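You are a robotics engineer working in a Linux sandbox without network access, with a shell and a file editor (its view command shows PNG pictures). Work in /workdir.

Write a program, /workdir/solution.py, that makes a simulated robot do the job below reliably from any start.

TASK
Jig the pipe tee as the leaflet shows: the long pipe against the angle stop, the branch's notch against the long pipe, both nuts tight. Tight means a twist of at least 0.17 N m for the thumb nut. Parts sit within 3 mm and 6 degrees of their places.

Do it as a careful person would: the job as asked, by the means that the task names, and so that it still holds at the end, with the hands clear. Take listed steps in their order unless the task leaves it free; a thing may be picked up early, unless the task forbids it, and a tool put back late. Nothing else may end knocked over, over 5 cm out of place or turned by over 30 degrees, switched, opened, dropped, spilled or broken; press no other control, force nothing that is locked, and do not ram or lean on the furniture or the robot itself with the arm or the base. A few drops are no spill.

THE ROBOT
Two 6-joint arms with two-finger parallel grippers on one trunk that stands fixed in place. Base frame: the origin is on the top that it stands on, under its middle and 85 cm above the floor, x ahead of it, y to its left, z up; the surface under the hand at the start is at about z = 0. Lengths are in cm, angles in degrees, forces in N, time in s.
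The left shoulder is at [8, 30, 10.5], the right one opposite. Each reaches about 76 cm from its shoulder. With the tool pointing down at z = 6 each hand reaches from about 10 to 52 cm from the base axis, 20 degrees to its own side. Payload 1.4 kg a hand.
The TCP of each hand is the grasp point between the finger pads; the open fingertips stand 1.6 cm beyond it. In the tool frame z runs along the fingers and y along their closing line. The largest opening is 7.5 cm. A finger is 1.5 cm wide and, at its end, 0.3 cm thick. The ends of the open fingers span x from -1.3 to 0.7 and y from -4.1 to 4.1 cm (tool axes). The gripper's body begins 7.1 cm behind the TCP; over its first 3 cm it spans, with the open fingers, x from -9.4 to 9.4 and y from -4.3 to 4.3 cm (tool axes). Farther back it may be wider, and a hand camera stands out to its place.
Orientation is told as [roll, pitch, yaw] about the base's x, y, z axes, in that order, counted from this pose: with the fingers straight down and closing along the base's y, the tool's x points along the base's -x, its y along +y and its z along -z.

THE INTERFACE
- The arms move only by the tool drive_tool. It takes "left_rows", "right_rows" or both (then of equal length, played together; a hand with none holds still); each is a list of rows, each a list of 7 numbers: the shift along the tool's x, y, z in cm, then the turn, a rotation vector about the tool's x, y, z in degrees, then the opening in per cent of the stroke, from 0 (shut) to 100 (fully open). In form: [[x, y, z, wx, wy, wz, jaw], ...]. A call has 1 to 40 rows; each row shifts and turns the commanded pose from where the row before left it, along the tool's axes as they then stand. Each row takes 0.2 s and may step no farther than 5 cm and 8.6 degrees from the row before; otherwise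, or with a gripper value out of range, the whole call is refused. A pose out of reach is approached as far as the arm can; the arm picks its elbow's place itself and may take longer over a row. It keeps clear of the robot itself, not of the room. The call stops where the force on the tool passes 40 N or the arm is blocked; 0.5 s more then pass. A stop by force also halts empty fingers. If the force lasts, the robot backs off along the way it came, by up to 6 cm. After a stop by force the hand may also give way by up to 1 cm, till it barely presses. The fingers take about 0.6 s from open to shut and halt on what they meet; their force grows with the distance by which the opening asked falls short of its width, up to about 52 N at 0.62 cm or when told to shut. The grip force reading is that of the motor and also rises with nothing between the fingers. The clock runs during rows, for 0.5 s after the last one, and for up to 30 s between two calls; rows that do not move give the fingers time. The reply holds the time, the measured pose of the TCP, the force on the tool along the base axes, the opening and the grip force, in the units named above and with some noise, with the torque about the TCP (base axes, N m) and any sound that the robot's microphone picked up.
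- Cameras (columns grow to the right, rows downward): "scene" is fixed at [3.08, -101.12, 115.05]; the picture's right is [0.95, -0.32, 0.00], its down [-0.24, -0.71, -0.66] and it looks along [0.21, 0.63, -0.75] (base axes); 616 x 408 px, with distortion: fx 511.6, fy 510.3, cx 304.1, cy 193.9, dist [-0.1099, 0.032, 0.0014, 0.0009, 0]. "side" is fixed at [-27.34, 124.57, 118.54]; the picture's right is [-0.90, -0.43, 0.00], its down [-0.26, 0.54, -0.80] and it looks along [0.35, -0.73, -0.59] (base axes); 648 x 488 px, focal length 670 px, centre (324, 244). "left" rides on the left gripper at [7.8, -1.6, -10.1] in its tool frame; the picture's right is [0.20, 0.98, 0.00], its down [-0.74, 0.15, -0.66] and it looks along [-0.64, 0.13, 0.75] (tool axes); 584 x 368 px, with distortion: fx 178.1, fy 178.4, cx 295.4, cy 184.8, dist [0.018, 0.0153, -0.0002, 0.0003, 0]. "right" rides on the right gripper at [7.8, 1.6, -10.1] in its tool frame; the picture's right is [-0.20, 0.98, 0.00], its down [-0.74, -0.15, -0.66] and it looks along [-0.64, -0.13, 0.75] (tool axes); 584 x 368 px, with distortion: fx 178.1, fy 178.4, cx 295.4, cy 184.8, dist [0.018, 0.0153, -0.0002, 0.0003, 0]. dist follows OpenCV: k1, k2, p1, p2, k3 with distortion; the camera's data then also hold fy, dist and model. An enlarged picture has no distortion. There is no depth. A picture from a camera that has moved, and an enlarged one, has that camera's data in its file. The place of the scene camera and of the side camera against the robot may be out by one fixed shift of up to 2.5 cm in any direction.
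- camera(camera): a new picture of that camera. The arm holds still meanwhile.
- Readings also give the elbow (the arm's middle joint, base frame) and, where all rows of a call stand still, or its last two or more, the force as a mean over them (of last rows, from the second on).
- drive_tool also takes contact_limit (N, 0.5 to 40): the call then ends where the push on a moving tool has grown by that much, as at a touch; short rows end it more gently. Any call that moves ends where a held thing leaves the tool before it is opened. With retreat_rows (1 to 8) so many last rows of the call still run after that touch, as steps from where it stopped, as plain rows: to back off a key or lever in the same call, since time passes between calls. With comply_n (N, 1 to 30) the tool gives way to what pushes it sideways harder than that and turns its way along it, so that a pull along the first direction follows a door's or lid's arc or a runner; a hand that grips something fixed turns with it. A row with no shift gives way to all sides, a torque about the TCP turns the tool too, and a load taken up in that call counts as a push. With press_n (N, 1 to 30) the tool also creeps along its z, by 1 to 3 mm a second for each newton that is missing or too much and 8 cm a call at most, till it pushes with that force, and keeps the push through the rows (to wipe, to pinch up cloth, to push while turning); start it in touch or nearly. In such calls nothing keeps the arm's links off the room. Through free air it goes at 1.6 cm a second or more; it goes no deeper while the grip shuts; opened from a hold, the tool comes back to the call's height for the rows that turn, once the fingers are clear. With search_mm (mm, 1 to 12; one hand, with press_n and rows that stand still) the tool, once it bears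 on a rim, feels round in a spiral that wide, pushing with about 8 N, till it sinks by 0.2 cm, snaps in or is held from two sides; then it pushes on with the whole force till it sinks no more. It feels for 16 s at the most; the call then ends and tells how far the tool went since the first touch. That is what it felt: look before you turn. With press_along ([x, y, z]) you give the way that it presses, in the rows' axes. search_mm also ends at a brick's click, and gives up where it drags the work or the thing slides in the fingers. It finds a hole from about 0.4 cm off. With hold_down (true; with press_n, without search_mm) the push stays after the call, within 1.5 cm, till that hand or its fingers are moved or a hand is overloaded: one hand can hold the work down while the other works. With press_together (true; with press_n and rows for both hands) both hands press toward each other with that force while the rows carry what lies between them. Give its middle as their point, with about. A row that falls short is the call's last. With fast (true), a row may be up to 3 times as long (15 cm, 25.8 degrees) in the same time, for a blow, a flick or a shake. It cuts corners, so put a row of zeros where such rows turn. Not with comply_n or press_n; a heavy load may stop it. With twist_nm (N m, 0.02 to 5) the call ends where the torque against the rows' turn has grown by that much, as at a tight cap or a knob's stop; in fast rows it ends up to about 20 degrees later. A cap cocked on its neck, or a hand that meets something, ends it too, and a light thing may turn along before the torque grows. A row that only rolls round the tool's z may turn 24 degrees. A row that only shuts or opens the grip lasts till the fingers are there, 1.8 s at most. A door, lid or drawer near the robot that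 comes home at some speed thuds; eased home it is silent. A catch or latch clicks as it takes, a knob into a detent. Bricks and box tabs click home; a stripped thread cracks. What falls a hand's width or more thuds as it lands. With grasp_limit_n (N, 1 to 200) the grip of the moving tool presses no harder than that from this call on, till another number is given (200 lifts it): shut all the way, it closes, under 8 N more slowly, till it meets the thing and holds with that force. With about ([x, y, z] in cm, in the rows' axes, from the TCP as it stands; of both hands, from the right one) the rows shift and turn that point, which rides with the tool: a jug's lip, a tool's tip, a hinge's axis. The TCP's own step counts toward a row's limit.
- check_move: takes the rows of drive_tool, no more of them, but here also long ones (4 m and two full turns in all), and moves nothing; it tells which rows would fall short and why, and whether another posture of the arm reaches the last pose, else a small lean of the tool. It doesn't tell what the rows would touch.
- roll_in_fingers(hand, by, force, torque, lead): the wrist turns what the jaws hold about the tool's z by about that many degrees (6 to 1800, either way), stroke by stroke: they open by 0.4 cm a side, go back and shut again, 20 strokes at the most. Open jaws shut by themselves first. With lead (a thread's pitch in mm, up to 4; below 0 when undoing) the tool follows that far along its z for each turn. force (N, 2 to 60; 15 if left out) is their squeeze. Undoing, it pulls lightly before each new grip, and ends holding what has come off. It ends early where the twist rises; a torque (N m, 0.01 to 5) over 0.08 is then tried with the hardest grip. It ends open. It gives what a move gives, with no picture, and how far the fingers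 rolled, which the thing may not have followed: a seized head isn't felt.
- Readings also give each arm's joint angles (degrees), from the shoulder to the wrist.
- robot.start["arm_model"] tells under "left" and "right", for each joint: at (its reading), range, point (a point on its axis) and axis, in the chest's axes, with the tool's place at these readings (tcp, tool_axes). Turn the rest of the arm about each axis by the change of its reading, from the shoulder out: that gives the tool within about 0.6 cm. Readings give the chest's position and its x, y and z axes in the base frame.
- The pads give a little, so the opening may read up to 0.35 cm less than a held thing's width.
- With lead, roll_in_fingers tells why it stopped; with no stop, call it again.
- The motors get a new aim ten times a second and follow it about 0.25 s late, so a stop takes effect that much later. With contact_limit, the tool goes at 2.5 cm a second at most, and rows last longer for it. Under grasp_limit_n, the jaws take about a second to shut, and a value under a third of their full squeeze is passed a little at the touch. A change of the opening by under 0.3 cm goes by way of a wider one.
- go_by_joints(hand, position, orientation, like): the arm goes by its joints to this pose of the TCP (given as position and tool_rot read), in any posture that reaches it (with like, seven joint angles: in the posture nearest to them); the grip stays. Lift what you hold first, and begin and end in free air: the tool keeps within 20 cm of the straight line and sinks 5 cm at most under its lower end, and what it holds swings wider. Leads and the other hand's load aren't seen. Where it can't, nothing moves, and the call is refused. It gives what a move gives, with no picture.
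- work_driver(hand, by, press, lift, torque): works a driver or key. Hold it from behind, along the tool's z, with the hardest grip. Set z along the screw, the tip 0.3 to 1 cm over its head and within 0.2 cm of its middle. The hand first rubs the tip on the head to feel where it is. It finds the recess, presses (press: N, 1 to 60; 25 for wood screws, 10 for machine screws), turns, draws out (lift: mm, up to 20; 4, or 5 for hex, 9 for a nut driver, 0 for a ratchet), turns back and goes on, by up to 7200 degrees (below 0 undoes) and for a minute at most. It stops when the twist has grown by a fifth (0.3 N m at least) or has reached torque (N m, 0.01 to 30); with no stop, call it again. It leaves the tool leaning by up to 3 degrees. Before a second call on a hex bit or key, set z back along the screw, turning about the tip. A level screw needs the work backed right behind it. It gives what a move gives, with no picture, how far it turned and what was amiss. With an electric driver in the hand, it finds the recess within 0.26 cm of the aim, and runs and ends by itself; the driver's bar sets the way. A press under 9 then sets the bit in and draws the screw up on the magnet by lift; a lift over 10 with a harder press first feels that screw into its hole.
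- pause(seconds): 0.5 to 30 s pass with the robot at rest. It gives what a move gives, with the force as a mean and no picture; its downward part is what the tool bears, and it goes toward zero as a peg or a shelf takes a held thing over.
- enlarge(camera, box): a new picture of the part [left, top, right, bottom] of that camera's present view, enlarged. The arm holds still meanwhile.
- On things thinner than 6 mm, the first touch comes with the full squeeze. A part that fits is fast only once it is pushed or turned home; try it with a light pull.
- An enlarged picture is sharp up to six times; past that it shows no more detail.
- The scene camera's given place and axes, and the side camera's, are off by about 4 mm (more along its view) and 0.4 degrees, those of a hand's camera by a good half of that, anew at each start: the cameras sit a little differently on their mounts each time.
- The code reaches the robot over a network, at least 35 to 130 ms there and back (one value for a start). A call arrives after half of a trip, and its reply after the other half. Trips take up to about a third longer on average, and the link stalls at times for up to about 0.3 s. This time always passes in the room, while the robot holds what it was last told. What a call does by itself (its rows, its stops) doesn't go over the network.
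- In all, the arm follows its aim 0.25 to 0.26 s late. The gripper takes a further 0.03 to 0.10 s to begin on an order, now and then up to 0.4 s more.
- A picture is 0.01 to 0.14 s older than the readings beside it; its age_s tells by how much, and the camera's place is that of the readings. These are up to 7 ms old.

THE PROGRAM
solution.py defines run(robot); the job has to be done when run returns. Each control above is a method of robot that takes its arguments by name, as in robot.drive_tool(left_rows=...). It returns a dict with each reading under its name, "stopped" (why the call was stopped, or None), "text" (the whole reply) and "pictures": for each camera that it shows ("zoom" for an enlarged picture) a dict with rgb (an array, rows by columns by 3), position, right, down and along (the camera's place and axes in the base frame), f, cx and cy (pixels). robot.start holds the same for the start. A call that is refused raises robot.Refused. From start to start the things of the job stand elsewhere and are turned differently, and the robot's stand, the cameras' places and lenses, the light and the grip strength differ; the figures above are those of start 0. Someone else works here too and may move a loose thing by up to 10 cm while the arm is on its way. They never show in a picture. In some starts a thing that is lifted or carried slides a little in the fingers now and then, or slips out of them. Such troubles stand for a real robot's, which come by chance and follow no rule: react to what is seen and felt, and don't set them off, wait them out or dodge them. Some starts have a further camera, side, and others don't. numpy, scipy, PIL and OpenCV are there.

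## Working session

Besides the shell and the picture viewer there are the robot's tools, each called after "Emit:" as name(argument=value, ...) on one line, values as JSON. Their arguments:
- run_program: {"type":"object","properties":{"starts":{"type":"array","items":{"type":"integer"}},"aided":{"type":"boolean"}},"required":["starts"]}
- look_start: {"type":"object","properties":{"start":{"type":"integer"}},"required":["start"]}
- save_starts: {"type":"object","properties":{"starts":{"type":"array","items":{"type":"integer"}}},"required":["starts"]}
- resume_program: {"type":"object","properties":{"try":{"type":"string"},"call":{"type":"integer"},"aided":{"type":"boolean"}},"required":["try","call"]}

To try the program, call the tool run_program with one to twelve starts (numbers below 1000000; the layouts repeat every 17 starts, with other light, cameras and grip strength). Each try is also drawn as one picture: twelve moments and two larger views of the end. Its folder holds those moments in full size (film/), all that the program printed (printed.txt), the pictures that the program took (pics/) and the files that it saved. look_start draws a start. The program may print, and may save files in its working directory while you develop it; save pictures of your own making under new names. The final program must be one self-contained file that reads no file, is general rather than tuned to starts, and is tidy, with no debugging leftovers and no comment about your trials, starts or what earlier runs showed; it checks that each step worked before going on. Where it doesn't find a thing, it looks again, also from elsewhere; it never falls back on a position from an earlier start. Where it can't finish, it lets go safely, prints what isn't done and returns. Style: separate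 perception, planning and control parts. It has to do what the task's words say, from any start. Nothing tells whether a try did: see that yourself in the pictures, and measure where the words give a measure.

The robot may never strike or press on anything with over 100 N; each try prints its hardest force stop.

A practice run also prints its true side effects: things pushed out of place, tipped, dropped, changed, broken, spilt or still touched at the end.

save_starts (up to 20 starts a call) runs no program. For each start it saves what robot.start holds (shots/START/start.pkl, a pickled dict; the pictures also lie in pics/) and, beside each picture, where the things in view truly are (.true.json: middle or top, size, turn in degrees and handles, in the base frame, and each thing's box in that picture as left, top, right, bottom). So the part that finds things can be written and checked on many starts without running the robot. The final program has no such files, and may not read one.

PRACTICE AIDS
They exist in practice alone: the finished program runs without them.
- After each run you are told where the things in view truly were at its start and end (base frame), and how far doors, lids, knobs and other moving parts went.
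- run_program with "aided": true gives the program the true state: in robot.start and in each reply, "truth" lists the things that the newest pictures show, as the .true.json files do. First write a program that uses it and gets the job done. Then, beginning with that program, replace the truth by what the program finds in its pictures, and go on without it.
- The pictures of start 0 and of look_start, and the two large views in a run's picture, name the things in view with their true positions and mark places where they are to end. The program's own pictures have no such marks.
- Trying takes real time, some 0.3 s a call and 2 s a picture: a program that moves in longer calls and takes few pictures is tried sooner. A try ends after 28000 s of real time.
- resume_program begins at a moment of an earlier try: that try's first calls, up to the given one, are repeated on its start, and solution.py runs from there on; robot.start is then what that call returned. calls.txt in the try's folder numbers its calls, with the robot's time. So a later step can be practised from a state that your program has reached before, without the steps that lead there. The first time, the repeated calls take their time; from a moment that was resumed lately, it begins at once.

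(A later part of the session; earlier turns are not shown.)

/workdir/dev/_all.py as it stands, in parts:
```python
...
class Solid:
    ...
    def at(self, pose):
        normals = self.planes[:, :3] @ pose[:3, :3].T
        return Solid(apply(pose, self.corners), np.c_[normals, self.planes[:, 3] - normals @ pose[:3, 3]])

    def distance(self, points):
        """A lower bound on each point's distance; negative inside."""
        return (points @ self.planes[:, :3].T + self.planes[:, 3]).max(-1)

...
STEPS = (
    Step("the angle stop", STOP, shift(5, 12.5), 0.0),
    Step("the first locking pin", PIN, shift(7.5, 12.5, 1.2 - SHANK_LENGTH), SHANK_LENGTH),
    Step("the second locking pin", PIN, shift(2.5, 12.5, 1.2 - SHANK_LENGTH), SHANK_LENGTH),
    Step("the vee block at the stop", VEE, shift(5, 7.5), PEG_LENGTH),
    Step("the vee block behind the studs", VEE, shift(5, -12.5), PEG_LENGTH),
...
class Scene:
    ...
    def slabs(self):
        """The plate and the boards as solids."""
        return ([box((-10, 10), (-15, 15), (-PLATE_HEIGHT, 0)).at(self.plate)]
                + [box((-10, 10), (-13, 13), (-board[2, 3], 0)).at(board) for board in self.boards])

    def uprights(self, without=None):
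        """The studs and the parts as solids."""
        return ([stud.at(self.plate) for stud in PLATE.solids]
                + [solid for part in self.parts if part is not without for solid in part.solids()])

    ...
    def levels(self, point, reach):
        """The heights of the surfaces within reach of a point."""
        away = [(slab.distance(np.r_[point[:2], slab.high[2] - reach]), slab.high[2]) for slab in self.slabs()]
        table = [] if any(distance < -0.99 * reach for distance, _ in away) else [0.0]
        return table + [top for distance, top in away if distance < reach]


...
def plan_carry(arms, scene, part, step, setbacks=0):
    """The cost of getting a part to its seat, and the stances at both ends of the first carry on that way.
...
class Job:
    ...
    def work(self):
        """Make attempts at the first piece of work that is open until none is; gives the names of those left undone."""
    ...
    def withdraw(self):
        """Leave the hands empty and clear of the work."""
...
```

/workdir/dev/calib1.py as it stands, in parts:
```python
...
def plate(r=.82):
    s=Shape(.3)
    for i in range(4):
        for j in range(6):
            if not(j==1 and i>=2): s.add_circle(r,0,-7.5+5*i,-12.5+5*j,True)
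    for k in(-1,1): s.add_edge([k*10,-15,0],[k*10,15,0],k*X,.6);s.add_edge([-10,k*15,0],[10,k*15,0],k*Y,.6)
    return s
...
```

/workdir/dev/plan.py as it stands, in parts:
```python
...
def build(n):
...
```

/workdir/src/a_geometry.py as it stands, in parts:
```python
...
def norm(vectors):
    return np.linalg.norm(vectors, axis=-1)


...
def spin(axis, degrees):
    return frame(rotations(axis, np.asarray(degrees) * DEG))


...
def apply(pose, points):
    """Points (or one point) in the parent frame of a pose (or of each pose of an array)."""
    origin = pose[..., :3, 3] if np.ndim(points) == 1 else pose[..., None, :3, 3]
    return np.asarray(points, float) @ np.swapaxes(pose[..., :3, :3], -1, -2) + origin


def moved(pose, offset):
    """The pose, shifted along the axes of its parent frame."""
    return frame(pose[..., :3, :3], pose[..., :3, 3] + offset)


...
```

```bash
cd /workdir/dev; cat > x.py <<'E'
undone=job.work();log('UNDONE',undone);job.withdraw()
E
cat > cover.py <<'E'
"""route coverage for dropped parts"""
from plan import *
import collections
rng=np.random.default_rng(int(sys.argv[1]));res=collections.defaultdict(list)
for it in range(int(sys.argv[2])):
    n=int(rng.integers(17));job=build(n);sc=job.scene;arms=[a for a in job.arms if norm(a.kinematics.base-sc.plate[:3,3])<62]
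    k=int(rng.integers(len(STEPS)));step=STEPS[k];ok=True
    for s in STEPS[:k+1]:
        c=[p for p in sc.parts if p.kind is s.kind and not p.step]
        if not c: ok=False;break
        part=min(c,key=lambda p:norm(p.middle-sc.plate[:3,3]));src=part.middle
        if s is not step: part.pose,part.step=sc.plate@s.seat,s
    if not ok: continue
    kind=step.kind;dst=apply(sc.plate,step.seat[:3,3]);others=sc.uprights(part)
    for tr in range(300):
        u=rng.choice([0,1,rng.random(),rng.random()]);at=src+(dst-src)*u+rng.normal(0,4,3);r=int(rng.integers(len(kind.rests)))
        lv=sc.levels(at,0.01);at[2]=max(lv)
        pose=moved(spin(Z,rng.uniform(0,360)),at)@kind.rests[r];pose=moved(pose,np.r_[(at-apply(pose,kind.middle))[:2],0])
        skin=apply(pose,kind.shape.skin)
        if min(s.distance(skin).min() for s in others)>0.05 and min(s.distance(skin).min() for s in sc.slabs())>-0.03: break
    else: continue
    part.pose=pose;t0=time.time()
    cost,st=plan_carry(arms,sc,part,step)
    gapo=min(s.distance(skin).min() for s in others+[s for s in sc.slabs() if s.high[2]>at[2]+0.1])
    print(n,k,kind.name,'rest',r,'at',(at-sc.plate[:3,3]).round(1),'gap %.1f'%gapo,'cost %.1f'%cost,'%.0fs'%(time.time()-t0),flush=True)
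E
(OMP_NUM_THREADS=1 nice -n 19 timeout 3300 python cover.py 1 400 > cover1.txt 2>&1 &) ; sleep 45; cat cover1.txt
```

```text
8 5 vee block rest 1 at [-5.6 -1.   0. ] gap 4.1 cost 11.9 7s
8 5 vee block rest 2 at [ 4.5 43.7 -3. ] gap 1.7 cost 6.6 2s
7 5 vee block rest 3 at [5.7 2.6 0. ] gap 1.5 cost 12.1 4s
14 5 vee block rest 0 at [10.9 38.6 -0.9] gap 10.2 cost 0.3 0s
9 8 bridge clamp rest 4 at [ -8.6 -33.6  -1.4] gap 17.4 cost 4.6 0s
15 0 angle stop rest 4 at [ 5.8 10.6  0. ] gap 1.6 cost inf 8s
16 10 thumb nut rest 2 at [-11.   22.5  -3. ] gap 5.6 cost 6.0 7s
12 1 locking pin rest 0 at [9.5 7.1 0. ] gap 1.8 cost 2.1 1s
0 7 branch pipe rest 4 at [  1.8 -19.6  -3. ] gap 2.8 cost inf 1s
14 2 locking pin rest 0 at [-16.9  25.2  -3. ] gap 2.2 cost 3.2 1s
13 1 locking pin rest 1 at [-3.9 10.7  0. ] gap 3.0 cost 7.3 4s
12 3 vee block rest 0 at [-4.5 16.9 -3. ] gap 0.4 cost 6.8 3s
```

Emit:
run_program(starts=[67,74,76,80,73,69,68,65], aided=true)

```text
start 67: the program ran to its end; ended at 968 s after 489 calls; force stops 0; side effects: none; picture: runs/026_start67/film.png
truly, at the start (base frame, cm): vee block middle [31.1, 83.9, 2.1], turned 168.0 degrees; vee block middle [35.0, 76.0, 3.0], turned -90.0 degrees; vee block middle [29.0, 76.0, 3.0], turned -90.0 degrees; angle stop middle [22.6, 76.0, 4.4], turned -90.0 degrees; locking pin middle [25.4, 60.1, 2.8], turned 84.0 degrees; locking pin middle [35.0, 65.5, 3.2], turned -90.0 degrees; long pipe middle [23.3, 16.3, 3.3], turned -76.0 degrees; notched branch pipe middle [31.2, 8.4, 3.3], turned -76.0 degrees; bridge clamp middle [11.6, 2.6, 1.0], turned 98.0 degrees; thumb nut middle [29.0, 65.5, 2.9], turned -90.0 degrees; thumb nut middle [23.0, 65.5, 2.9], turned -90.0 degrees; welding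 torch middle [54.9, -33.3, 2.7], turned -30.0 degrees; torch trigger middle [43.9, -43.5, 5.3], slid to -0.0 (shut 0.0, open 0.3); fixture plate middle [32.5, 41.0, 5.3], turned -90.0 degrees; steel test strip middle [27.5, -30.0, 0.3], turned -95.0 degrees; hollow metal block middle [59.2, 29.1, 5.6], turned -90.0 degrees
truly, at the end (base frame, cm): vee block middle [30.0, 41.0, 3.9], turned 90.0 degrees; vee block middle [37.5, 48.5, 3.9], turned 180.0 degrees; vee block middle [37.5, 28.5, 3.9], turned 180.0 degrees; angle stop middle [37.5, 53.2, 5.3], turned 0.0 degrees; locking pin middle [40.0, 53.6, 4.4], turned -11.0 degrees; locking pin middle [35.0, 53.6, 4.4], turned -34.0 degrees; long pipe middle [37.5, 38.8, 6.6], turned 0.0 degrees; notched branch pipe middle [30.6, 41.0, 6.6], turned -90.0 degrees; bridge clamp middle [37.5, 33.6, 8.2], turned 180.0 degrees; thumb nut middle [35.0, 33.5, 10.1], turned -130.0 degrees; thumb nut middle [40.0, 33.5, 10.0], turned -112.0 degrees; fixture plate middle [32.5, 41.0, 5.3], turned -90.0 degrees; steel test strip middle [27.5, -30.0, 0.3], turned -95.0 degrees; torch trigger middle [43.9, -43.5, 5.3], slid to -0.0 (shut 0.0, open 0.3); tooling board middle [32.5, 71.5, 1.1], turned -90.0 degrees; steel test strip middle [28.0, -14.0, 0.3], turned -87.0 degrees
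truly, parts that move: torch trigger slides from 0 (shut) to 3 (open) mm: -0 at the start, -0 to -0 on the way, -0 at the end; emergency stop knob slides from 0 (shut) to 7 (open) mm: 0 at the start, 0 to 0 on the way, 0 at the end; axis far button slides from 0 (shut) to 4 (open) mm: -0 at the start, -0 to -0 on the way, -0 at the end
real 1803 cpu 88 MB 404

start 74: the program ran to its end; ended at 1246 s after 659 calls; force stops 7, the hardest at 51 N; side effects: none; picture: runs/026_start74/film.png
truly, at the start (base frame, cm): vee block middle [41.0, 31.0, 3.0], turned -90.0 degrees; vee block middle [35.0, 31.0, 3.0], turned -90.0 degrees; vee block middle [27.5, 42.3, 1.4], turned 176.0 degrees; angle stop middle [22.6, 31.0, 4.4], turned -90.0 degrees; locking pin middle [41.0, 20.5, 3.2], turned -90.0 degrees; locking pin middle [36.8, 38.2, 2.8], turned 179.0 degrees; long pipe middle [26.2, -30.3, 3.3], turned -94.0 degrees; notched branch pipe middle [31.5, -40.1, 3.3], turned -94.0 degrees; bridge clamp middle [19.4, -45.2, 1.8], turned -124.0 degrees; thumb nut middle [32.6, 24.0, 2.9], turned 69.0 degrees; thumb nut middle [29.8, 19.0, 2.9], turned 23.0 degrees; tooling board middle [32.5, 26.5, 1.1], turned -90.0 degrees; pipe board middle [25.9, -35.3, 1.2], turned -94.0 degrees; hollow metal block middle [59.2, -15.9, 5.6], turned -90.0 degrees; steel base plate middle [59.4, -15.8, 0.4], turned -90.0 degrees; fixture plate middle [32.5, -4.0, 5.3], turned -90.0 degrees
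truly, at the end (base frame, cm): vee block middle [39.2, -12.5, 3.9], turned 10.0 degrees; vee block middle [35.7, 7.2, 3.9], turned 10.0 degrees; vee block middle [29.6, -1.5, 3.9], turned -80.0 degrees; angle stop middle [34.8, 11.6, 5.3], turned 10.0 degrees; locking pin middle [37.2, 12.5, 4.4], turned 89.0 degrees; locking pin middle [32.3, 11.6, 4.4], turned 180.0 degrees; long pipe middle [37.4, -2.5, 6.6], turned 10.0 degrees; notched branch pipe middle [30.2, -1.4, 6.6], turned -80.0 degrees; bridge clamp middle [38.4, -7.6, 8.2], turned 10.0 degrees; thumb nut middle [40.8, -7.1, 10.8], turned 58.0 degrees; thumb nut middle [35.9, -8.0, 10.1], turned -100.0 degrees; fixture plate middle [32.1, -1.1, 5.3], turned -80.0 degrees; emergency stop knob middle [9.0, 58.4, 8.2], slid to 0.0 (shut 0.0, open 0.7); knurled fixture pin middle [55.0, -5.0, 0.9], turned -19.0 degrees; axis far button middle [3.5, 66.2, 6.0], slid to -0.0 (shut 0.0, open 0.4); flat fixture stop middle [55.0, -2.2, 0.6], turned -90.0 degrees
truly, parts that move: emergency stop knob slides from 0 (shut) to 7 (open) mm: 0 at the start, 0 to 0 on the way, 0 at the end; axis far button slides from 0 (shut) to 4 (open) mm: -0 at the start, -0 to -0 on the way, -0 at the end; axis home button slides from 0 (shut) to 4 (open) mm: -0 at the start, -0 to -0 on the way, -0 at the end; axis carriage slides from 0 (shut) to 1300 (open) mm: 0 at the start, 0 to 0 on the way, 0 at the end
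While setting the branch's vee block: the vee block is not where it was.
While setting the branch's vee block: the fingers met something on their way around the vee block.
While setting the branch's vee block: the fingers met something on their way around the vee block.
While setting the second thumb nut: the thumb nut does not go home.
While setting the second thumb nut: the thumb nut has slipped out of the fingers.
While setting the second thumb nut: the right hand did not get to its goal (stopped in row 4 (right hand): the force on the tool passed its limit at 48 N (the readings are from after the stop); the commanded pose is now the measured one).
While setting the second thumb nut: the thumb nut has slipped out of the fingers.
While setting the second thumb nut: the thumb nut has slipped out of the fingers.
                                                                              ^^^^^^^^^^^^^^^^^^^^^^^^^^^^^^^^^^^^^^^
RuntimeError: too many troubles

real 2225 cpu 166 MB 422

start 76: the program ran to its end; ended at 944 s after 527 calls; force stops 0; side effects: tee nut0 is still touched; picture: runs/026_start76/film.png
truly, at the start (base frame, cm): vee block middle [37.7, 36.4, 1.4], turned 172.0 degrees; vee block middle [35.0, 26.0, 3.0], turned -90.0 degrees; vee block middle [27.2, 33.6, 2.1], turned -177.0 degrees; angle stop middle [22.6, 26.0, 4.4], turned -90.0 degrees; locking pin middle [34.3, 10.2, 2.8], turned 8.0 degrees; locking pin middle [19.3, 9.3, 2.8], turned -154.0 degrees; long pipe middle [34.0, -33.7, 3.3], turned -88.0 degrees; notched branch pipe middle [40.2, -43.0, 3.3], turned -88.0 degrees; bridge clamp middle [20.7, -42.8, 1.8], turned 36.0 degrees; thumb nut middle [31.0, 18.1, 2.9], turned -158.0 degrees; thumb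 nut middle [23.1, 17.4, 2.9], turned -139.0 degrees; pipe board middle [34.2, -38.8, 1.2], turned -88.0 degrees; tooling board middle [32.5, 21.5, 1.1], turned -90.0 degrees; hollow metal block middle [59.2, -20.9, 5.6], turned -90.0 degrees; fixture plate middle [32.5, -9.0, 5.3], turned -90.0 degrees; steel base plate middle [59.4, -20.8, 0.4], turned -90.0 degrees
truly, at the end (base frame, cm): vee block middle [30.0, -9.0, 3.9], turned -90.0 degrees; vee block middle [37.5, -1.5, 3.9], turned -180.0 degrees; vee block middle [37.5, -21.5, 3.9], turned 0.0 degrees; angle stop middle [37.6, 3.2, 5.3], turned 0.0 degrees; locking pin middle [40.0, 3.5, 4.4], turned -129.0 degrees; locking pin middle [35.0, 3.5, 4.4], turned 80.0 degrees; long pipe middle [37.5, -11.2, 6.6], turned 0.0 degrees; notched branch pipe middle [30.6, -9.0, 6.6], turned -90.0 degrees; bridge clamp middle [37.6, -16.4, 8.2], turned 180.0 degrees; thumb nut middle [27.4, 4.5, 3.9], turned 58.0 degrees; thumb nut middle [23.1, 17.4, 2.9], turned -139.0 degrees; emergency stop knob middle [9.0, 53.4, 8.2], slid to 0.0 (shut 0.0, open 0.7); fixture plate middle [32.5, -9.0, 5.3], turned -90.0 degrees; tooling board middle [32.5, 21.5, 1.1], turned -90.0 degrees; axis far button middle [3.5, 61.2, 6.0], slid to -0.0 (shut 0.0, open 0.4); axis home button middle [3.5, 66.2, 6.0], slid to -0.0 (shut 0.0, open 0.4)
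truly, parts that move: axis carriage slides from 0 (shut) to 1300 (open) mm: 0 at the start, 0 to 0 on the way, 0 at the end; emergency stop knob slides from 0 (shut) to 7 (open) mm: 0 at the start, 0 to 0 on the way, 0 at the end; axis far button slides from 0 (shut) to 4 (open) mm: -0 at the start, -0 to -0 on the way, -0 at the end; axis home button slides from 0 (shut) to 4 (open) mm: -0 at the start, -0 to -0 on the way, -0 at the end
While setting the first thumb nut: the thumb nut does not go home.
While setting the first thumb nut: the thumb nut met something on its way down.
While setting the first thumb nut: the thumb nut met something on its way down.
While setting the first thumb nut: the thumb nut met something on its way down.
While setting the first thumb nut: the thumb nut met something on its way down.
                                                                              ^^^^^^^^^^^^^^^^^^^^^^^^^^^^^^^^^^^^^^^
RuntimeError: too many troubles

real 1637 cpu 200 MB 421

start 80: the program ran to its end; ended at 1477 s after 835 calls; force stops 0; side effects: none; picture: runs/026_start80/film.png
truly, at the start (base frame, cm): vee block middle [36.0, 26.5, 3.0], turned -94.0 degrees; vee block middle [30.0, 26.9, 3.0], turned -94.0 degrees; vee block middle [20.9, 10.1, 2.1], turned 158.0 degrees; angle stop middle [18.6, 25.9, 4.4], turned 77.0 degrees; locking pin middle [36.3, 9.5, 2.8], turned -87.0 degrees; locking pin middle [25.8, 11.3, 2.8], turned 76.0 degrees; long pipe middle [30.3, -34.7, 3.3], turned -106.0 degrees; notched branch pipe middle [33.4, -45.4, 3.3], turned -106.0 degrees; bridge clamp middle [32.8, -26.5, 1.1], turned -17.0 degrees; thumb nut middle [25.3, 17.5, 2.9], turned 13.0 degrees; thumb nut middle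 [18.0, 18.7, 2.9], turned 89.0 degrees; tooling board middle [27.2, 22.6, 1.1], turned -94.0 degrees; pipe board middle [28.9, -39.6, 1.2], turned -106.0 degrees; hollow metal block middle [59.2, -20.9, 5.6], turned -90.0 degrees; fixture plate middle [32.5, -9.0, 5.3], turned -90.0 degrees; steel base plate middle [59.4, -20.8, 0.4], turned -90.0 degrees
truly, at the end (base frame, cm): vee block middle [36.4, -23.5, 3.9], turned 177.0 degrees; vee block middle [29.7, -10.5, 3.9], turned 87.0 degrees; vee block middle [37.6, -3.5, 3.9], turned 177.0 degrees; angle stop middle [37.8, 1.2, 5.3], turned -3.0 degrees; locking pin middle [40.4, 1.4, 4.4], turned -83.0 degrees; locking pin middle [35.4, 1.7, 4.4], turned 143.0 degrees; long pipe middle [37.0, -13.2, 6.6], turned -3.0 degrees; notched branch pipe middle [33.4, -45.4, 3.3], turned -106.0 degrees; bridge clamp middle [32.8, -26.9, 1.1], turned -6.0 degrees; thumb nut middle [25.3, 17.5, 2.9], turned 13.0 degrees; thumb nut middle [18.0, 18.7, 2.9], turned 89.0 degrees; fixture plate middle [32.2, -10.7, 5.3], turned -93.0 degrees; knurled fixture pin middle [55.0, -5.0, 0.9], turned -90.0 degrees; knurled fixture pin middle [55.0, -10.0, 0.9], turned -19.0 degrees; flat fixture stop middle [55.0, -7.2, 0.6], turned -90.0 degrees; axis far button middle [3.5, 61.2, 6.0], slid to -0.0 (shut 0.0, open 0.4)
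truly, parts that move: axis carriage slides from 0 (shut) to 1300 (open) mm: 0 at the start, 0 to 0 on the way, 0 at the end; emergency stop knob slides from 0 (shut) to 7 (open) mm: 0 at the start, 0 to 0 on the way, 0 at the end; axis far button slides from 0 (shut) to 4 (open) mm: -0 at the start, -0 to -0 on the way, -0 at the end; axis home button slides from 0 (shut) to 4 (open) mm: -0 at the start, -0 to -0 on the way, -0 at the end
While setting the vee block behind the studs: the vee block lies otherwise than planned.
While setting the vee block behind the studs: the vee block does not go home.
While setting the long pipe: the long pipe is not where it was.
While setting the long pipe: no long pipe is to be found.
While setting the long pipe: no long pipe is to be found.
While setting the long pipe: the long pipe has slipped out of the fingers.
While setting the long pipe: the long pipe does not sit right.
                                                                              ^^^^^^^^^^^^^^^^^^^^^^^^^^^^^^^^^^^^^^^
RuntimeError: too many troubles

real 2178 cpu 238 MB 422

start 73: the program ran to its end; ended at 1083 s after 542 calls; force stops 0; side effects: none; picture: runs/026_start73/film.png
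truly, at the start (base frame, cm): vee block middle [38.3, 55.7, 3.0], turned -86.0 degrees; vee block middle [32.4, 63.8, 2.1], turned 4.0 degrees; vee block middle [26.3, 54.9, 3.0], turned -86.0 degrees; angle stop middle [19.9, 54.4, 4.4], turned -86.0 degrees; locking pin middle [21.8, 61.1, 2.8], turned -178.0 degrees; locking pin middle [19.3, 34.2, 2.8], turned 65.0 degrees; long pipe middle [33.8, -3.1, 3.3], turned -93.0 degrees; notched branch pipe middle [39.3, -12.9, 3.3], turned -93.0 degrees; bridge clamp middle [19.9, -9.1, 1.8], turned -144.0 degrees; thumb nut middle [26.1, 47.2, 2.9], turned 73.0 degrees; thumb nut middle [19.9, 44.5, 2.9], turned -169.0 degrees; gas nozzle middle [51.3, -32.8, 2.7], turned -30.0 degrees; steel test strip middle [28.0, -34.0, 0.3], turned -87.0 degrees; emergency stop knob middle [9.0, 83.4, 8.2], slid to 0.0 (shut 0.0, open 0.7); pipe board middle [33.6, -8.2, 1.2], turned -93.0 degrees; steel test strip middle [27.5, -50.0, 0.3], turned -95.0 degrees
truly, at the end (base frame, cm): vee block middle [37.5, 8.5, 3.9], turned -180.0 degrees; vee block middle [30.0, 21.0, 3.9], turned -90.0 degrees; vee block middle [37.5, 28.5, 3.9], turned -180.0 degrees; angle stop middle [37.5, 33.2, 5.3], turned 0.0 degrees; locking pin middle [35.0, 33.5, 4.4], turned -167.0 degrees; locking pin middle [40.0, 33.5, 4.4], turned -176.0 degrees; long pipe middle [37.5, 18.8, 6.5], turned 0.0 degrees; notched branch pipe middle [30.6, 21.0, 6.6], turned -90.0 degrees; bridge clamp middle [37.5, 13.6, 8.2], turned 0.0 degrees; thumb nut middle [40.0, 13.5, 10.0], turned 98.0 degrees; thumb nut middle [35.0, 13.5, 10.1], turned 96.0 degrees; steel test strip middle [27.5, -50.0, 0.3], turned -95.0 degrees; steel test strip middle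 [28.0, -34.0, 0.3], turned -87.0 degrees; tooling board middle [30.1, 50.6, 1.1], turned -86.0 degrees; emergency stop knob middle [9.0, 83.4, 8.2], slid to 0.0 (shut 0.0, open 0.7); torch trigger middle [43.9, -63.5, 5.3], slid to -0.0 (shut 0.0, open 0.3)
truly, parts that move: emergency stop knob slides from 0 (shut) to 7 (open) mm: 0 at the start, 0 to 0 on the way, 0 at the end; axis far button slides from 0 (shut) to 4 (open) mm: -0 at the start, -0 to -0 on the way, -0 at the end; torch trigger slides from 0 (shut) to 3 (open) mm: -0 at the start, -0 to -0 on the way, -0 at the end
real 1891 cpu 92 MB 366

start 69: the program ran to its end; ended at 1102 s after 561 calls; force stops 0; side effects: tee nut0 is still touched; picture: runs/026_start69/film.png
truly, at the start (base frame, cm): vee block middle [39.6, 47.2, 3.0], turned -79.0 degrees; vee block middle [33.7, 46.0, 3.0], turned -79.0 degrees; vee block middle [27.8, 44.9, 3.0], turned -79.0 degrees; angle stop middle [21.8, 45.2, 4.4], turned 104.0 degrees; locking pin middle [19.3, 24.2, 2.8], turned -166.0 degrees; locking pin middle [36.4, 24.0, 2.8], turned 154.0 degrees; long pipe middle [28.2, -19.9, 3.3], turned -78.0 degrees; notched branch pipe middle [36.0, -28.0, 3.3], turned -78.0 degrees; bridge clamp middle [31.4, -36.1, 1.0], turned 8.0 degrees; thumb nut middle [31.6, 36.9, 2.9], turned -150.0 degrees; thumb nut middle [23.9, 33.4, 2.9], turned -79.0 degrees; emergency stop knob middle [9.0, 68.4, 8.2], slid to 0.0 (shut 0.0, open 0.7); pipe board middle [29.3, -24.9, 1.2], turned -78.0 degrees; gas nozzle middle [51.3, -47.8, 2.7], turned -30.0 degrees; axis far button middle [3.5, 76.2, 6.0], slid to -0.0 (shut 0.0, open 0.4); tooling board middle [32.1, 41.1, 1.1], turned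 -79.0 degrees
truly, at the end (base frame, cm): vee block middle [30.0, 6.0, 3.9], turned 90.0 degrees; vee block middle [37.5, -6.5, 3.9], turned -180.0 degrees; vee block middle [37.5, 13.5, 3.9], turned -180.0 degrees; angle stop middle [37.5, 18.2, 5.3], turned 0.0 degrees; locking pin middle [35.0, 18.5, 4.4], turned -90.0 degrees; locking pin middle [40.0, 18.5, 4.4], turned -159.0 degrees; long pipe middle [37.5, 3.8, 6.6], turned 0.0 degrees; notched branch pipe middle [30.7, 6.0, 6.6], turned -90.0 degrees; bridge clamp middle [37.5, -1.5, 8.2], turned 0.0 degrees; thumb nut middle [27.0, -7.7, 3.8], turned 137.0 degrees; thumb nut middle [35.0, -1.5, 10.1], turned -54.0 degrees; fixture plate middle [32.5, 6.0, 5.3], turned -90.0 degrees; pipe board middle [29.3, -24.9, 1.2], turned -78.0 degrees; steel test strip middle [28.0, -49.0, 0.3], turned -87.0 degrees; knurled fixture pin middle [55.0, 5.0, 0.9], turned -19.0 degrees; hollow metal block middle [59.2, -5.9, 5.6], turned -90.0 degrees
truly, parts that move: emergency stop knob slides from 0 (shut) to 7 (open) mm: 0 at the start, 0 to 0 on the way, 0 at the end; axis far button slides from 0 (shut) to 4 (open) mm: -0 at the start, -0 to -0 on the way, -0 at the end; axis carriage slides from 0 (shut) to 1300 (open) mm: 0 at the start, 0 to 0 on the way, 0 at the end
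While setting the second locking pin: the locking pin lies otherwise than planned.
While setting the second thumb nut: the thumb nut does not go home.
While setting the second thumb nut: the thumb nut met something on its way down.
While setting the second thumb nut: the thumb nut met something on its way down.
While setting the second thumb nut: the thumb nut met something on its way down.
While setting the second thumb nut: the thumb nut met something on its way down.
                                                                              ^^^^^^^^^^^^^^^^^^^^^^^^^^^^^^^^^^^^^^^
RuntimeError: too many troubles

real 1980 cpu 222 MB 380

start 68: the program ran to its end; ended at 454 s after 195 calls; force stops 0; side effects: none; picture: runs/026_start68/film.png
truly, at the start (base frame, cm): vee block middle [41.0, 26.0, 3.0], turned -90.0 degrees; vee block middle [41.5, 33.7, 2.1], turned -176.0 degrees; vee block middle [29.0, 26.0, 3.0], turned -90.0 degrees; angle stop middle [22.6, 26.0, 4.4], turned -90.0 degrees; locking pin middle [38.7, 9.2, 2.8], turned -23.0 degrees; locking pin middle [19.1, 8.2, 2.8], turned -180.0 degrees; long pipe middle [33.4, -38.0, 3.3], turned -98.0 degrees; notched branch pipe middle [37.9, -48.2, 3.3], turned -98.0 degrees; bridge clamp middle [19.9, -47.8, 2.6], turned -66.0 degrees; thumb nut middle [26.1, 18.5, 2.9], turned -171.0 degrees; thumb nut middle [21.3, 18.8, 2.9], turned -147.0 degrees; tooling board middle [32.5, 21.5, 1.1], turned -90.0 degrees; pipe board middle [32.7, -43.0, 1.2], turned -98.0 degrees; hollow metal block middle [59.2, -20.9, 5.6], turned -90.0 degrees; fixture plate middle [32.5, -9.0, 5.3], turned -90.0 degrees; steel base plate middle [59.4, -20.8, 0.4], turned -90.0 degrees
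truly, at the end (base frame, cm): vee block middle [41.0, 26.0, 3.0], turned -90.0 degrees; vee block middle [41.5, 33.7, 2.1], turned -176.0 degrees; vee block middle [29.0, 26.0, 3.0], turned -90.0 degrees; angle stop middle [37.6, 3.2, 5.3], turned -1.0 degrees; locking pin middle [67.1, 4.2, 1.1], turned 8.0 degrees; locking pin middle [40.0, 3.5, 4.4], turned 76.0 degrees; long pipe middle [33.4, -38.0, 3.3], turned -98.0 degrees; notched branch pipe middle [37.9, -48.2, 3.3], turned -98.0 degrees; bridge clamp middle [19.9, -47.8, 2.6], turned -66.0 degrees; thumb nut middle [26.1, 18.5, 2.9], turned -171.0 degrees; thumb nut middle [21.3, 18.8, 2.9], turned -147.0 degrees; knurled fixture pin middle [55.0, -5.0, 0.9], turned -90.0 degrees; flat fixture stop middle [55.0, -7.2, 0.6], turned -90.0 degrees; fixture plate middle [32.5, -9.0, 5.3], turned -90.0 degrees; knurled fixture pin middle [55.0, -10.0, 0.9], turned -19.0 degrees; tooling board middle [32.5, 21.5, 1.1], turned -90.0 degrees
truly, parts that move: axis carriage slides from 0 (shut) to 1300 (open) mm: 0 at the start, 0 to 0 on the way, 0 at the end; emergency stop knob slides from 0 (shut) to 7 (open) mm: 0 at the start, 0 to 0 on the way, 0 at the end; axis far button slides from 0 (shut) to 4 (open) mm: -0 at the start, -0 to -0 on the way, -0 at the end; axis home button slides from 0 (shut) to 4 (open) mm: -0 at the start, -0 to -0 on the way, -0 at the end
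While setting the first locking pin: the locking pin has slipped out of the fingers.
While setting the second locking pin: the locking pin seems to be out of reach.
While setting the second locking pin: the locking pin seems to be out of reach.
While setting the second locking pin: the locking pin seems to be out of reach.
While setting the second locking pin: the locking pin seems to be out of reach.
While setting the second locking pin: the locking pin seems to be out of reach.
                                                                              ^^^^^^^^^^^^^^^^^^^^^^^^^^^^^^^^^^^^^^^
RuntimeError: too many troubles

real 798 cpu 197 MB 680

start 65: the program ran to its end; ended at 840 s after 465 calls; force stops 0; side effects: none; picture: runs/026_start65/film.png
truly, at the start (base frame, cm): vee block middle [41.0, 41.0, 3.0], turned -90.0 degrees; vee block middle [35.0, 41.0, 3.0], turned -90.0 degrees; vee block middle [29.0, 41.0, 3.0], turned -90.0 degrees; angle stop middle [22.6, 41.0, 4.4], turned -90.0 degrees; locking pin middle [34.6, 24.2, 2.8], turned -68.0 degrees; locking pin middle [18.4, 30.6, 2.8], turned -57.0 degrees; long pipe middle [29.2, -19.0, 3.3], turned -90.0 degrees; notched branch pipe middle [35.1, -28.5, 3.3], turned -90.0 degrees; bridge clamp middle [30.9, -35.2, 1.0], turned 180.0 degrees; thumb nut middle [27.3, 28.9, 2.9], turned -41.0 degrees; thumb nut middle [23.0, 30.5, 2.9], turned -90.0 degrees; tooling board middle [32.5, 36.5, 1.1], turned -90.0 degrees; pipe board middle [29.2, -24.1, 1.2], turned -90.0 degrees; gas nozzle middle [51.3, -47.8, 2.7], turned -30.0 degrees; steel test strip middle [28.0, -49.0, 0.3], turned -87.0 degrees; fixture plate middle [32.5, 6.0, 5.3], turned -90.0 degrees
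truly, at the end (base frame, cm): vee block middle [30.0, 6.0, 3.9], turned 90.0 degrees; vee block middle [37.5, 13.5, 3.9], turned -180.0 degrees; vee block middle [37.5, -6.5, 3.9], turned -180.0 degrees; angle stop middle [37.6, 18.2, 5.3], turned 0.0 degrees; locking pin middle [40.0, 18.5, 4.4], turned -11.0 degrees; locking pin middle [35.0, 18.5, 4.4], turned 79.0 degrees; long pipe middle [37.5, 3.8, 6.6], turned 0.0 degrees; notched branch pipe middle [30.6, 6.0, 6.6], turned -90.0 degrees; bridge clamp middle [37.5, -1.6, 8.2], turned 180.0 degrees; thumb nut middle [40.0, -1.5, 10.8], turned -166.0 degrees; thumb nut middle [35.0, -1.5, 10.1], turned -31.0 degrees; fixture plate middle [32.5, 6.0, 5.3], turned -90.0 degrees; steel test strip middle [28.0, -49.0, 0.3], turned -87.0 degrees; hollow metal block middle [59.2, -5.9, 5.6], turned -90.0 degrees; knurled fixture pin middle [55.0, 5.0, 0.9], turned -19.0 degrees; flat fixture stop middle [55.0, 7.8, 0.6], turned -90.0 degrees
truly, parts that move: emergency stop knob slides from 0 (shut) to 7 (open) mm: 0 at the start, 0 to 0 on the way, 0 at the end; axis far button slides from 0 (shut) to 4 (open) mm: -0 at the start, -0 to -0 on the way, -0 at the end
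While setting the branch: the branch pipe has slipped out of the fingers.
While setting the first thumb nut: the thumb nut is not where it was.
While setting the second thumb nut: no hand can turn the nut.
While setting the second thumb nut: no hand can turn the nut.
While setting the second thumb nut: no hand can turn the nut.
While setting the second thumb nut: no hand can turn the nut.
While setting the second thumb nut: no hand can turn the nut.
                                                                              ^^^^^^^^^^^^^^^^^^^^^^^^^^^^^^^^^^^^^^^
RuntimeError: too many troubles

real 1379 cpu 97 MB 352
```

```bash
cd /workdir; grep -n "trouble\|STATE" runs/026_start76/log.txt | cut -c1-140 | tail -8; grep -n "trouble\|STATE" runs/026_start69/log.txt | cut -c1-140 | tail -8; grep -n "trouble\|STATE" runs/026_start74/log.txt | cut -c1-140 | tail -12
```

```text
599:[480 788s 1330r] trouble the thumb nut does not go home
616:[490 830s 1427r] trouble the thumb nut met something on its way down
648:[509 880s 1521r] trouble the thumb nut met something on its way down
669:[520 924s 1599r] trouble the thumb nut met something on its way down
683:[527 944s 1637r] trouble the thumb nut met something on its way down
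694:    note("trouble", trouble)
697:    if L['troubles']>json.load(open('/workdir/dev/cfg.json')).get('troubles',3): raise RuntimeError('too many troubles')
699:RuntimeError: too many troubles
618:[523 944s 1578r] trouble the thumb nut does not go home
633:[531 985s 1691r] trouble the thumb nut met something on its way down
658:[546 1027s 1798r] trouble the thumb nut met something on its way down
673:[554 1067s 1902r] trouble the thumb nut met something on its way down
687:[561 1102s 1980r] trouble the thumb nut met something on its way down
698:    note("trouble", trouble)
701:    if L['troubles']>json.load(open('/workdir/dev/cfg.json')).get('troubles',3): raise RuntimeError('too many troubles')
703:RuntimeError: too many troubles
435:[352 633s 999r] STATE setting the long pipe resume at 350
477:[388 690s 1084r] STATE setting the branch resume at 386
514:[412 731s 1134r] STATE setting the bridge clamp resume at 411
601:[506 962s 1537r] STATE setting the first thumb nut resume at 506
707:[604 1115s 1934r] trouble the thumb nut does not go home
712:[608 1134s 2013r] trouble the thumb nut has slipped out of the fingers
738:[634 1181s 2078r] trouble the right hand did not get to its goal (stopped in row 4 (right hand): the force on the tool passed its limit 
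744:[637 1210s 2178r] trouble the thumb nut has slipped out of the fingers
767:[659 1246s 2225r] trouble the thumb nut has slipped out of the fingers
778:    note("trouble", trouble)
781:    if L['troubles']>json.load(open('/workdir/dev/cfg.json')).get('troubles',3): raise RuntimeError('too many troubles')
783:RuntimeError: too many troubles
```

```bash
cd /workdir; dev/lt 026_start76 660 832 "plate \|STATE\|done " | tail -75
```

```text
[424 715s] alight [0.09 -0.01 -0.03 -0.16 0.04 -0.21]
[425 717s] alight [-0.06 -0.07 -0.04 -0.15 0.22 -0.23]
[426 718s] feel 1.54 [1.6 0.1 0.2] True
[427 719s] feel 1.52 [-1.3 0.5 0.2] True
[427 719s] lowered 1.1701195608621067
[429 721s] alight [0.11 0.13 -0.07 0.18 -0.37 -0.03]
[430 723s] alight [0.1 0.01 -0.05 0.18 -0.1 0.07]
[431 724s] alight [-0. 0.01 -0.04 0.18 -0.1 0.07]
[432 726s] feel 1.50 [-1.3 -0.3 -0.6] True
[433 726s] feel 1.51 [0.8 -1. 1.8] True
[433 726s] lowered 1.1592143172499245
[435 729s] alight [0.09 0.08 -0.1 0.48 -0.3 0.22]
[436 731s] alight [-0.1 0.19 -0.06 0.22 -0.18 -0.05]
[437 732s] alight [0.08 0.02 -0.03 0.06 0.39 -0.25]
[438 734s] alight [0.01 0.07 -0.05 0.03 0.11 0.04]
[439 735s] feel 0.93 [-1.4 -0.2 -0.8] True
[440 736s] feel 0.93 [-2.2 -0.3 -1.9] True
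[440 736s] lowered 0.5866599955730294
[442 739s] alight [0.09 0.1 -0.26 -0.22 -0.43 0.1 ]
[443 740s] alight [0.02 -0. -0.21 -0.21 -0.07 0.15]
[444 741s] feel 1.51 [-0.2 -0.7 -0.9] True
[445 742s] feel 1.53 [-0.8 -0.2 -0.5] True
[445 742s] lowered 1.1849271062307043
[447 745s] alight [-0.01 0.09 -0.1 0.4 -0.1 0.39]
[448 746s] alight [0.03 -0.02 -0.08 0.32 -0.18 -0.15]
[449 748s] feel 1.55 [-0.4 -0.4 -1.3] True
[450 748s] feel 1.54 [0.3 -0.1 -0.8] True
[450 748s] lowered 1.1922843530043608
[452 751s] alight [0.17 0.02 -0.08 0.12 0.1 -0.46]
[453 753s] alight [-0.03 0.02 -0.04 0.19 0.08 -0.05]
[454 754s] feel 1.50 [-0.9 -0.2 -1.2] True
[455 755s] feel 1.49 [-1.2 -0.7 -1.2] True
[455 755s] lowered 1.1498846764321229
[457 757s] alight [0.03 0.01 -0.12 0.28 -0.47 0.14]
[458 758s] feel 1.50 [-1.5 0.2 -1.5] True
[459 759s] feel 1.51 [-0.7 -0.3 -0.2] True
[459 759s] lowered 1.1637574913450823
[461 762s] alight [0.13 -0.02 -0.07 0.38 -0.21 -0.15]
[462 763s] alight [-0.01 0.1 -0.04 0.18 -0.1 0.07]
[463 765s] alight [-0.09 0.02 0. 0.19 -0.01 0.01]
[464 766s] alight [0.11 0.05 -0.02 -0.41 0.04 0.27]
[465 768s] feel 1.49 [-1.4 0.3 0.3] True
[466 769s] feel 1.50 [-0.1 -0.7 -0.6] True
[466 769s] lowered 1.1580793648969276
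[468 771s] alight [0.1 -0.03 -0.06 0.06 -0.45 0.22]
[469 773s] alight [0.06 -0.05 -0.05 0.11 -0.08 -0.13]
[470 774s] alight [-0.05 0.03 -0.05 0.12 0.11 -0.05]
[471 776s] alight [-0.07 0.06 -0.04 0.01 -0.07 0.07]
[472 777s] feel 1.52 [-0.8 -0.2 -1.4] True
[473 778s] feel 1.51 [-1.3 -0.4 -0.5] True
[473 778s] lowered 1.160707388534865
[475 781s] alight [0.05 0.12 -0.11 0.21 -0.09 -0.02]
[476 782s] alight [0.03 0.06 -0.07 0.22 -0. -0.18]
[477 784s] alight [0.09 -0.02 0.02 -0.02 -0.18 0.12]
[478 785s] alight [0.08 -0.01 -0.01 -0.11 -0.08 0.15]
[479 787s] feel 0.91 [-2.6 0.3 -0.5] True
[480 788s] feel 0.91 [0.7 0.1 0.7] True
[480 788s] trouble the thumb nut does not go home
[481 790s] step setting the first thumb nut
[481 790s] route thumb nut 4.9 [('r', 0.0, 0), ('r', 0.8, 0), ('r', 0.8, 0), ('r', 0.2, 0)]
[483 820s] 0.59 free thumb nut sup 0.68 n 84 [26.18 4.44 5.7 ] d [-0.15 0.11 -0.08] [2.12 5.69 0.1 ]
 err [0.04 -0.1 0.49] true [-5.5 13.9 3. ] yaw 59.0 tilt 0
[483 820s] hover [0.16 -0.17 -2.1 -2.51 -6.01 0.63]
[484 822s] alight [-0.03 -0.1 0.05 0.1 -0.11 -0.65]
[485 824s] alight [-0.09 -0.08 0.02 -0.23 -0.02 -0.34]
[486 826s] alight [-0.08 0.01 0.03 -0.07 -0.09 0.06]
[487 827s] alight [-0.04 -0.01 -0.07 -0.07 -0.09 0.06]
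[488 827s] 0.71 thumb nut sup 0.75 n 87 [26.39 4.31 3.71] d [0.01 -0.02 -0.01] [0.02 0.03 0. ]
 err [-0.03 -0.09 0.51] true [-5.3 13.8 1. ] yaw 60.0 tilt 7
[488 827s] hover [-0.05 -0.04 -0.11 -0.09 -0.09 -0. ]
[489 829s] feel 0.94 [0.2 -1.2 -0.8] True
[490 830s] feel 0.96 [0. 0.4 1.7] True
[490 830s] trouble the thumb nut met something on its way down
[491 832s] step setting the first thumb nut
[491 832s] route thumb nut 4.7 [('r', 0.0, 0), ('r', 0.6, 0), ('r', 0.4, 0), ('r', 0.5, 0)]
```

```bash
cd /workdir; dev/lt 026_start76 640 716 "alight\|STATE\|done " | tail -42
```

```text
[382 660s] lowered 3.0676459673420116
[385 666s] feel 0.42 [0.2 -0.2 1.9] True
[386 667s] feel 0.41 [0.8 -0.2 1.4] True
[386 667s] lowered 0.06958187796510984
[390 670s] plate right sup 0.94 n 67 [-0.07 -0.02 -0. ] [0.8 0.08 0.36]
[390 670s] 0.74 bridge clamp sup 0.74 n 183 [36.09 -17.17 9.31] d [0.04 0.04 -0.01] [-0.41 0.36 -0.18]
 err [-0.07 -0.07 0.05] true [5.1 -7.4 5.2] yaw 180.0 tilt 0
[390 670s] put [-0.04 -0.04 0.01 0.41 -0.36 0.18]
[390 670s] step setting the first thumb nut
[390 670s] route thumb nut 3.9 [('r', 3.7, 0), ('r', 0.2, 0)]
[393 675s] 0.45 thumb nut sup 0.46 n 132 [30.73 17.72 2.44] d [0.26 -0.09 0.48] [-0.38 0.15 0. ]
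 err [0.09 0.15 0.34] true [-1.5 27.1 -0.1] yaw -158.0 tilt 0
[396 679s] 0.48 thumb nut sup 0.48 n 131 [30.88 17.79 2.75] d [0.14 0.07 0.32] [-0.31 -0. -0. ]
 err [0.23 0.22 0.65] true [-1.5 27.1 -0.1] yaw -158.0 tilt 0
[396 679s] joint thumb nut sup 0.34 n 264 [30.79 17.72 2.43] d [-0.09 -0.07 -0.32] [-0.39 -0.11 -0. ]
 err [0.15 0.15 0.33] true [-1.5 27.1 -0.1] yaw -158.0 tilt 0
[398 683s] feel 0.28 [-1.7 -1.4 -0.3] False
[399 684s] feel -0.15 [3.4 2.6 0.4] False
[400 684s] joint thumb nut sup 0.37 n 395 [30.85 17.73 2.71] d [-0.02 -0.06 -0.05] [-0.72 -0.17 0. ]
 err [0.21 0.17 0.61] true [-1.5 27.1 -0.1] yaw -158.0 tilt 0
[400 684s] at grasp [0. 0.02 0.15 -0.29 0.08 0.08]
[401 685s] width 2.33 2.48
[403 687s] 0.62 thumb nut sup 0.64 n 100 [30.92 17.8 5.6 ] d [0.04 0.08 -0.01] [-0.1 0.02 0. ]
 err [0.28 0.33 0.6 ] true [-1.5 27. 2.8] yaw -160.0 tilt 2
[405 691s] plate right sup 0.84 n 127 [-0.06 -0.08 0. ] [0.12 -0.26 -0.08]
[405 691s] 0.61 thumb nut sup 0.63 n 100 [33.5 -17.44 12.76] d [0. 0. -0.01] [-0.02 0.07 -0. ]
 err [0.16 0.1 0.56] true [2.3 -7.9 10. ] yaw 167.0 tilt 3
[405 691s] hover [0.05 0.31 -1.66 0.68 -0.18 0.51]
[409 696s] plate right sup 0.85 n 113 [-0.06 -0. 0.07] [0.29 -0.27 -0.06]
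[409 696s] 0.59 thumb nut sup 0.59 n 100 [33.63 -17.05 11.15] d [0.02 0. 0. ] [-0. 0.02 0. ]
 err [0.17 0.08 0.55] true [2.4 -7.5 8.4] yaw 168.0 tilt 2
[409 696s] hover [-0.07 -0.08 -0.05 -0.25 -0.02 -0.18]
[412 700s] plate right sup 0.86 n 108 [0.01 -0.13 0.02] [0.27 -0.27 -0.15]
[412 700s] 0.59 thumb nut sup 0.59 n 100 [33.64 -17.15 11.18] d [0. -0. 0.01] [-0.01 0.03 -0. ]
 err [0.08 0.18 0.58] true [2.5 -7.7 8.4] yaw 168.0 tilt 2
[412 700s] hover [-0.08 0.02 -0.08 0.05 0.39 -0.15]
[415 704s] feel 1.48 [-2.2 0.4 -0.9] True
[416 705s] feel 1.48 [-0.7 0.3 0.6] True
[416 705s] lowered 1.1369234863519964
[419 708s] feel 1.57 [-1.5 -0.1 -0.9] True
[420 709s] feel 1.55 [-1.3 -0.4 -0.8] True
[420 709s] lowered 1.205105345321357
```

```bash
cd /workdir; dev/lt 026_start69 835 885 "alight\|STATE\|done " | tail -40;  dev/lt 026_start69 885 950 | grep lowered | tr '\n' ' '
```

```text
[449 836s] 0.71 thumb nut sup 0.73 n 103 [31.87 36.34 5.58] d [-0.07 0.03 -0.03] [-0.04 -0. 0. ]
 err [0.02 0.05 0.68] true [-1. 31. 2.7] yaw -150.0 tilt 1
[451 841s] plate left sup 0.91 n 76 [-0.39 0.08 -0.01] [0.13 -2.47 0.2 ]
[451 841s] 0.62 thumb nut sup 0.62 n 103 [41.14 -1.86 13.12] d [-0. 0.02 -0.02] [-0.04 0. -0. ]
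 err [0.06 0.17 0.62] true [7.5 -7.5 10.3] yaw 151.0 tilt 2
[451 841s] hover [-0.06 -0.17 -2.02 0.31 0.45 -0.42]
[455 846s] plate left sup 0.92 n 72 [-0.32 0.02 0.01] [0.16 -1.78 -0.08]
[455 846s] 0.56 thumb nut sup 0.56 n 104 [41.06 -2.02 11.17] d [-0. -0. -0.02] [-0.02 -0.01 -0. ]
 err [0.09 0.11 0.67] true [7.4 -7.6 8.3] yaw 150.0 tilt 1
[455 846s] hover [0.01 -0.01 -0.07 -0.1 0.08 0.18]
[461 856s] feel 1.53 [-0.6 -0.6 1.2] True
[462 858s] feel 1.53 [-1.7 1.4 -0.9] True
[462 858s] lowered 1.1771364162319706
[467 865s] feel 1.52 [-0.7 1. -1.2] True
[468 866s] feel 1.52 [-1.4 2.2 -1.5] True
[468 866s] lowered 1.169562188597343
[473 874s] feel 1.50 [-1. 1. -0.6] True
[474 875s] feel 1.58 [-1.9 2.5 -1.1] True
[474 875s] lowered 1.2258545821706281
[479 882s] feel 1.50 [-1.4 1.4 -1.4] True
[480 883s] feel 1.51 [-1.2 1.7 -0.7] True
[480 883s] lowered 1.1600803724254867
[484 889s] lowered 1.2039963521594448 [490 897s] lowered 1.1884528351723702 [494 902s] lowered 1.268236116624374 [501 913s] lowered 1.2481404063426123 [508 923s] lowered 1.2032810595825776 [513 930s] lowered 1.1938294493726698 [518 937s] lowered 1.2181256025223934 
```

```bash
cd /workdir; cat dev/show.py; python dev/show.py 026_start76 393 396 400 403 409 488
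```

```text
"""show.py RUN call call ... : pictures with the fits drawn"""
from lib import *
def show(d,calls,sc=1.0,cols=3,raw=False):
    d=d if '/' in d else '/workdir/runs/'+d
    o=pickle.load(open(d+'/out.pkl','rb'));ims=[];K={k.name:k for k in KINDS}
    for c in calls:
        ns=[n for n in o['notes'] if n[1]['call']==c]
        if not ns: p=pic_of(d,c,o['calls']);im=cv2.resize(p['rgb'][...,::-1],None,fx=sc,fy=sc)
        else:
            v=view_of(d,ns[-1][1],o['calls']);items=[]
            if not raw:
              for n in ns:
                T=v.pose@inverse(n[1]['pose'])
                items.append((PLATE,T@n[2],(255,0,255)) if n[0]=='plate' else (K[n[4]].shape,T@n[2]))
            im=draw(v,items,sc)
        cv2.putText(im,str(c),(5,20),0,.7,(0,255,255),2);ims.append(cv2.resize(im,(int(584*sc),int(368*sc))))
    mont(ims,cols)
if __name__=='__main__':
    a=[x for x in sys.argv[2:] if x[0]!='-'];show(sys.argv[1],list(map(int,a)),1.0 if len(a)>4 else 1.4,3 if len(a)>4 else 2,'-r' in sys.argv)
```

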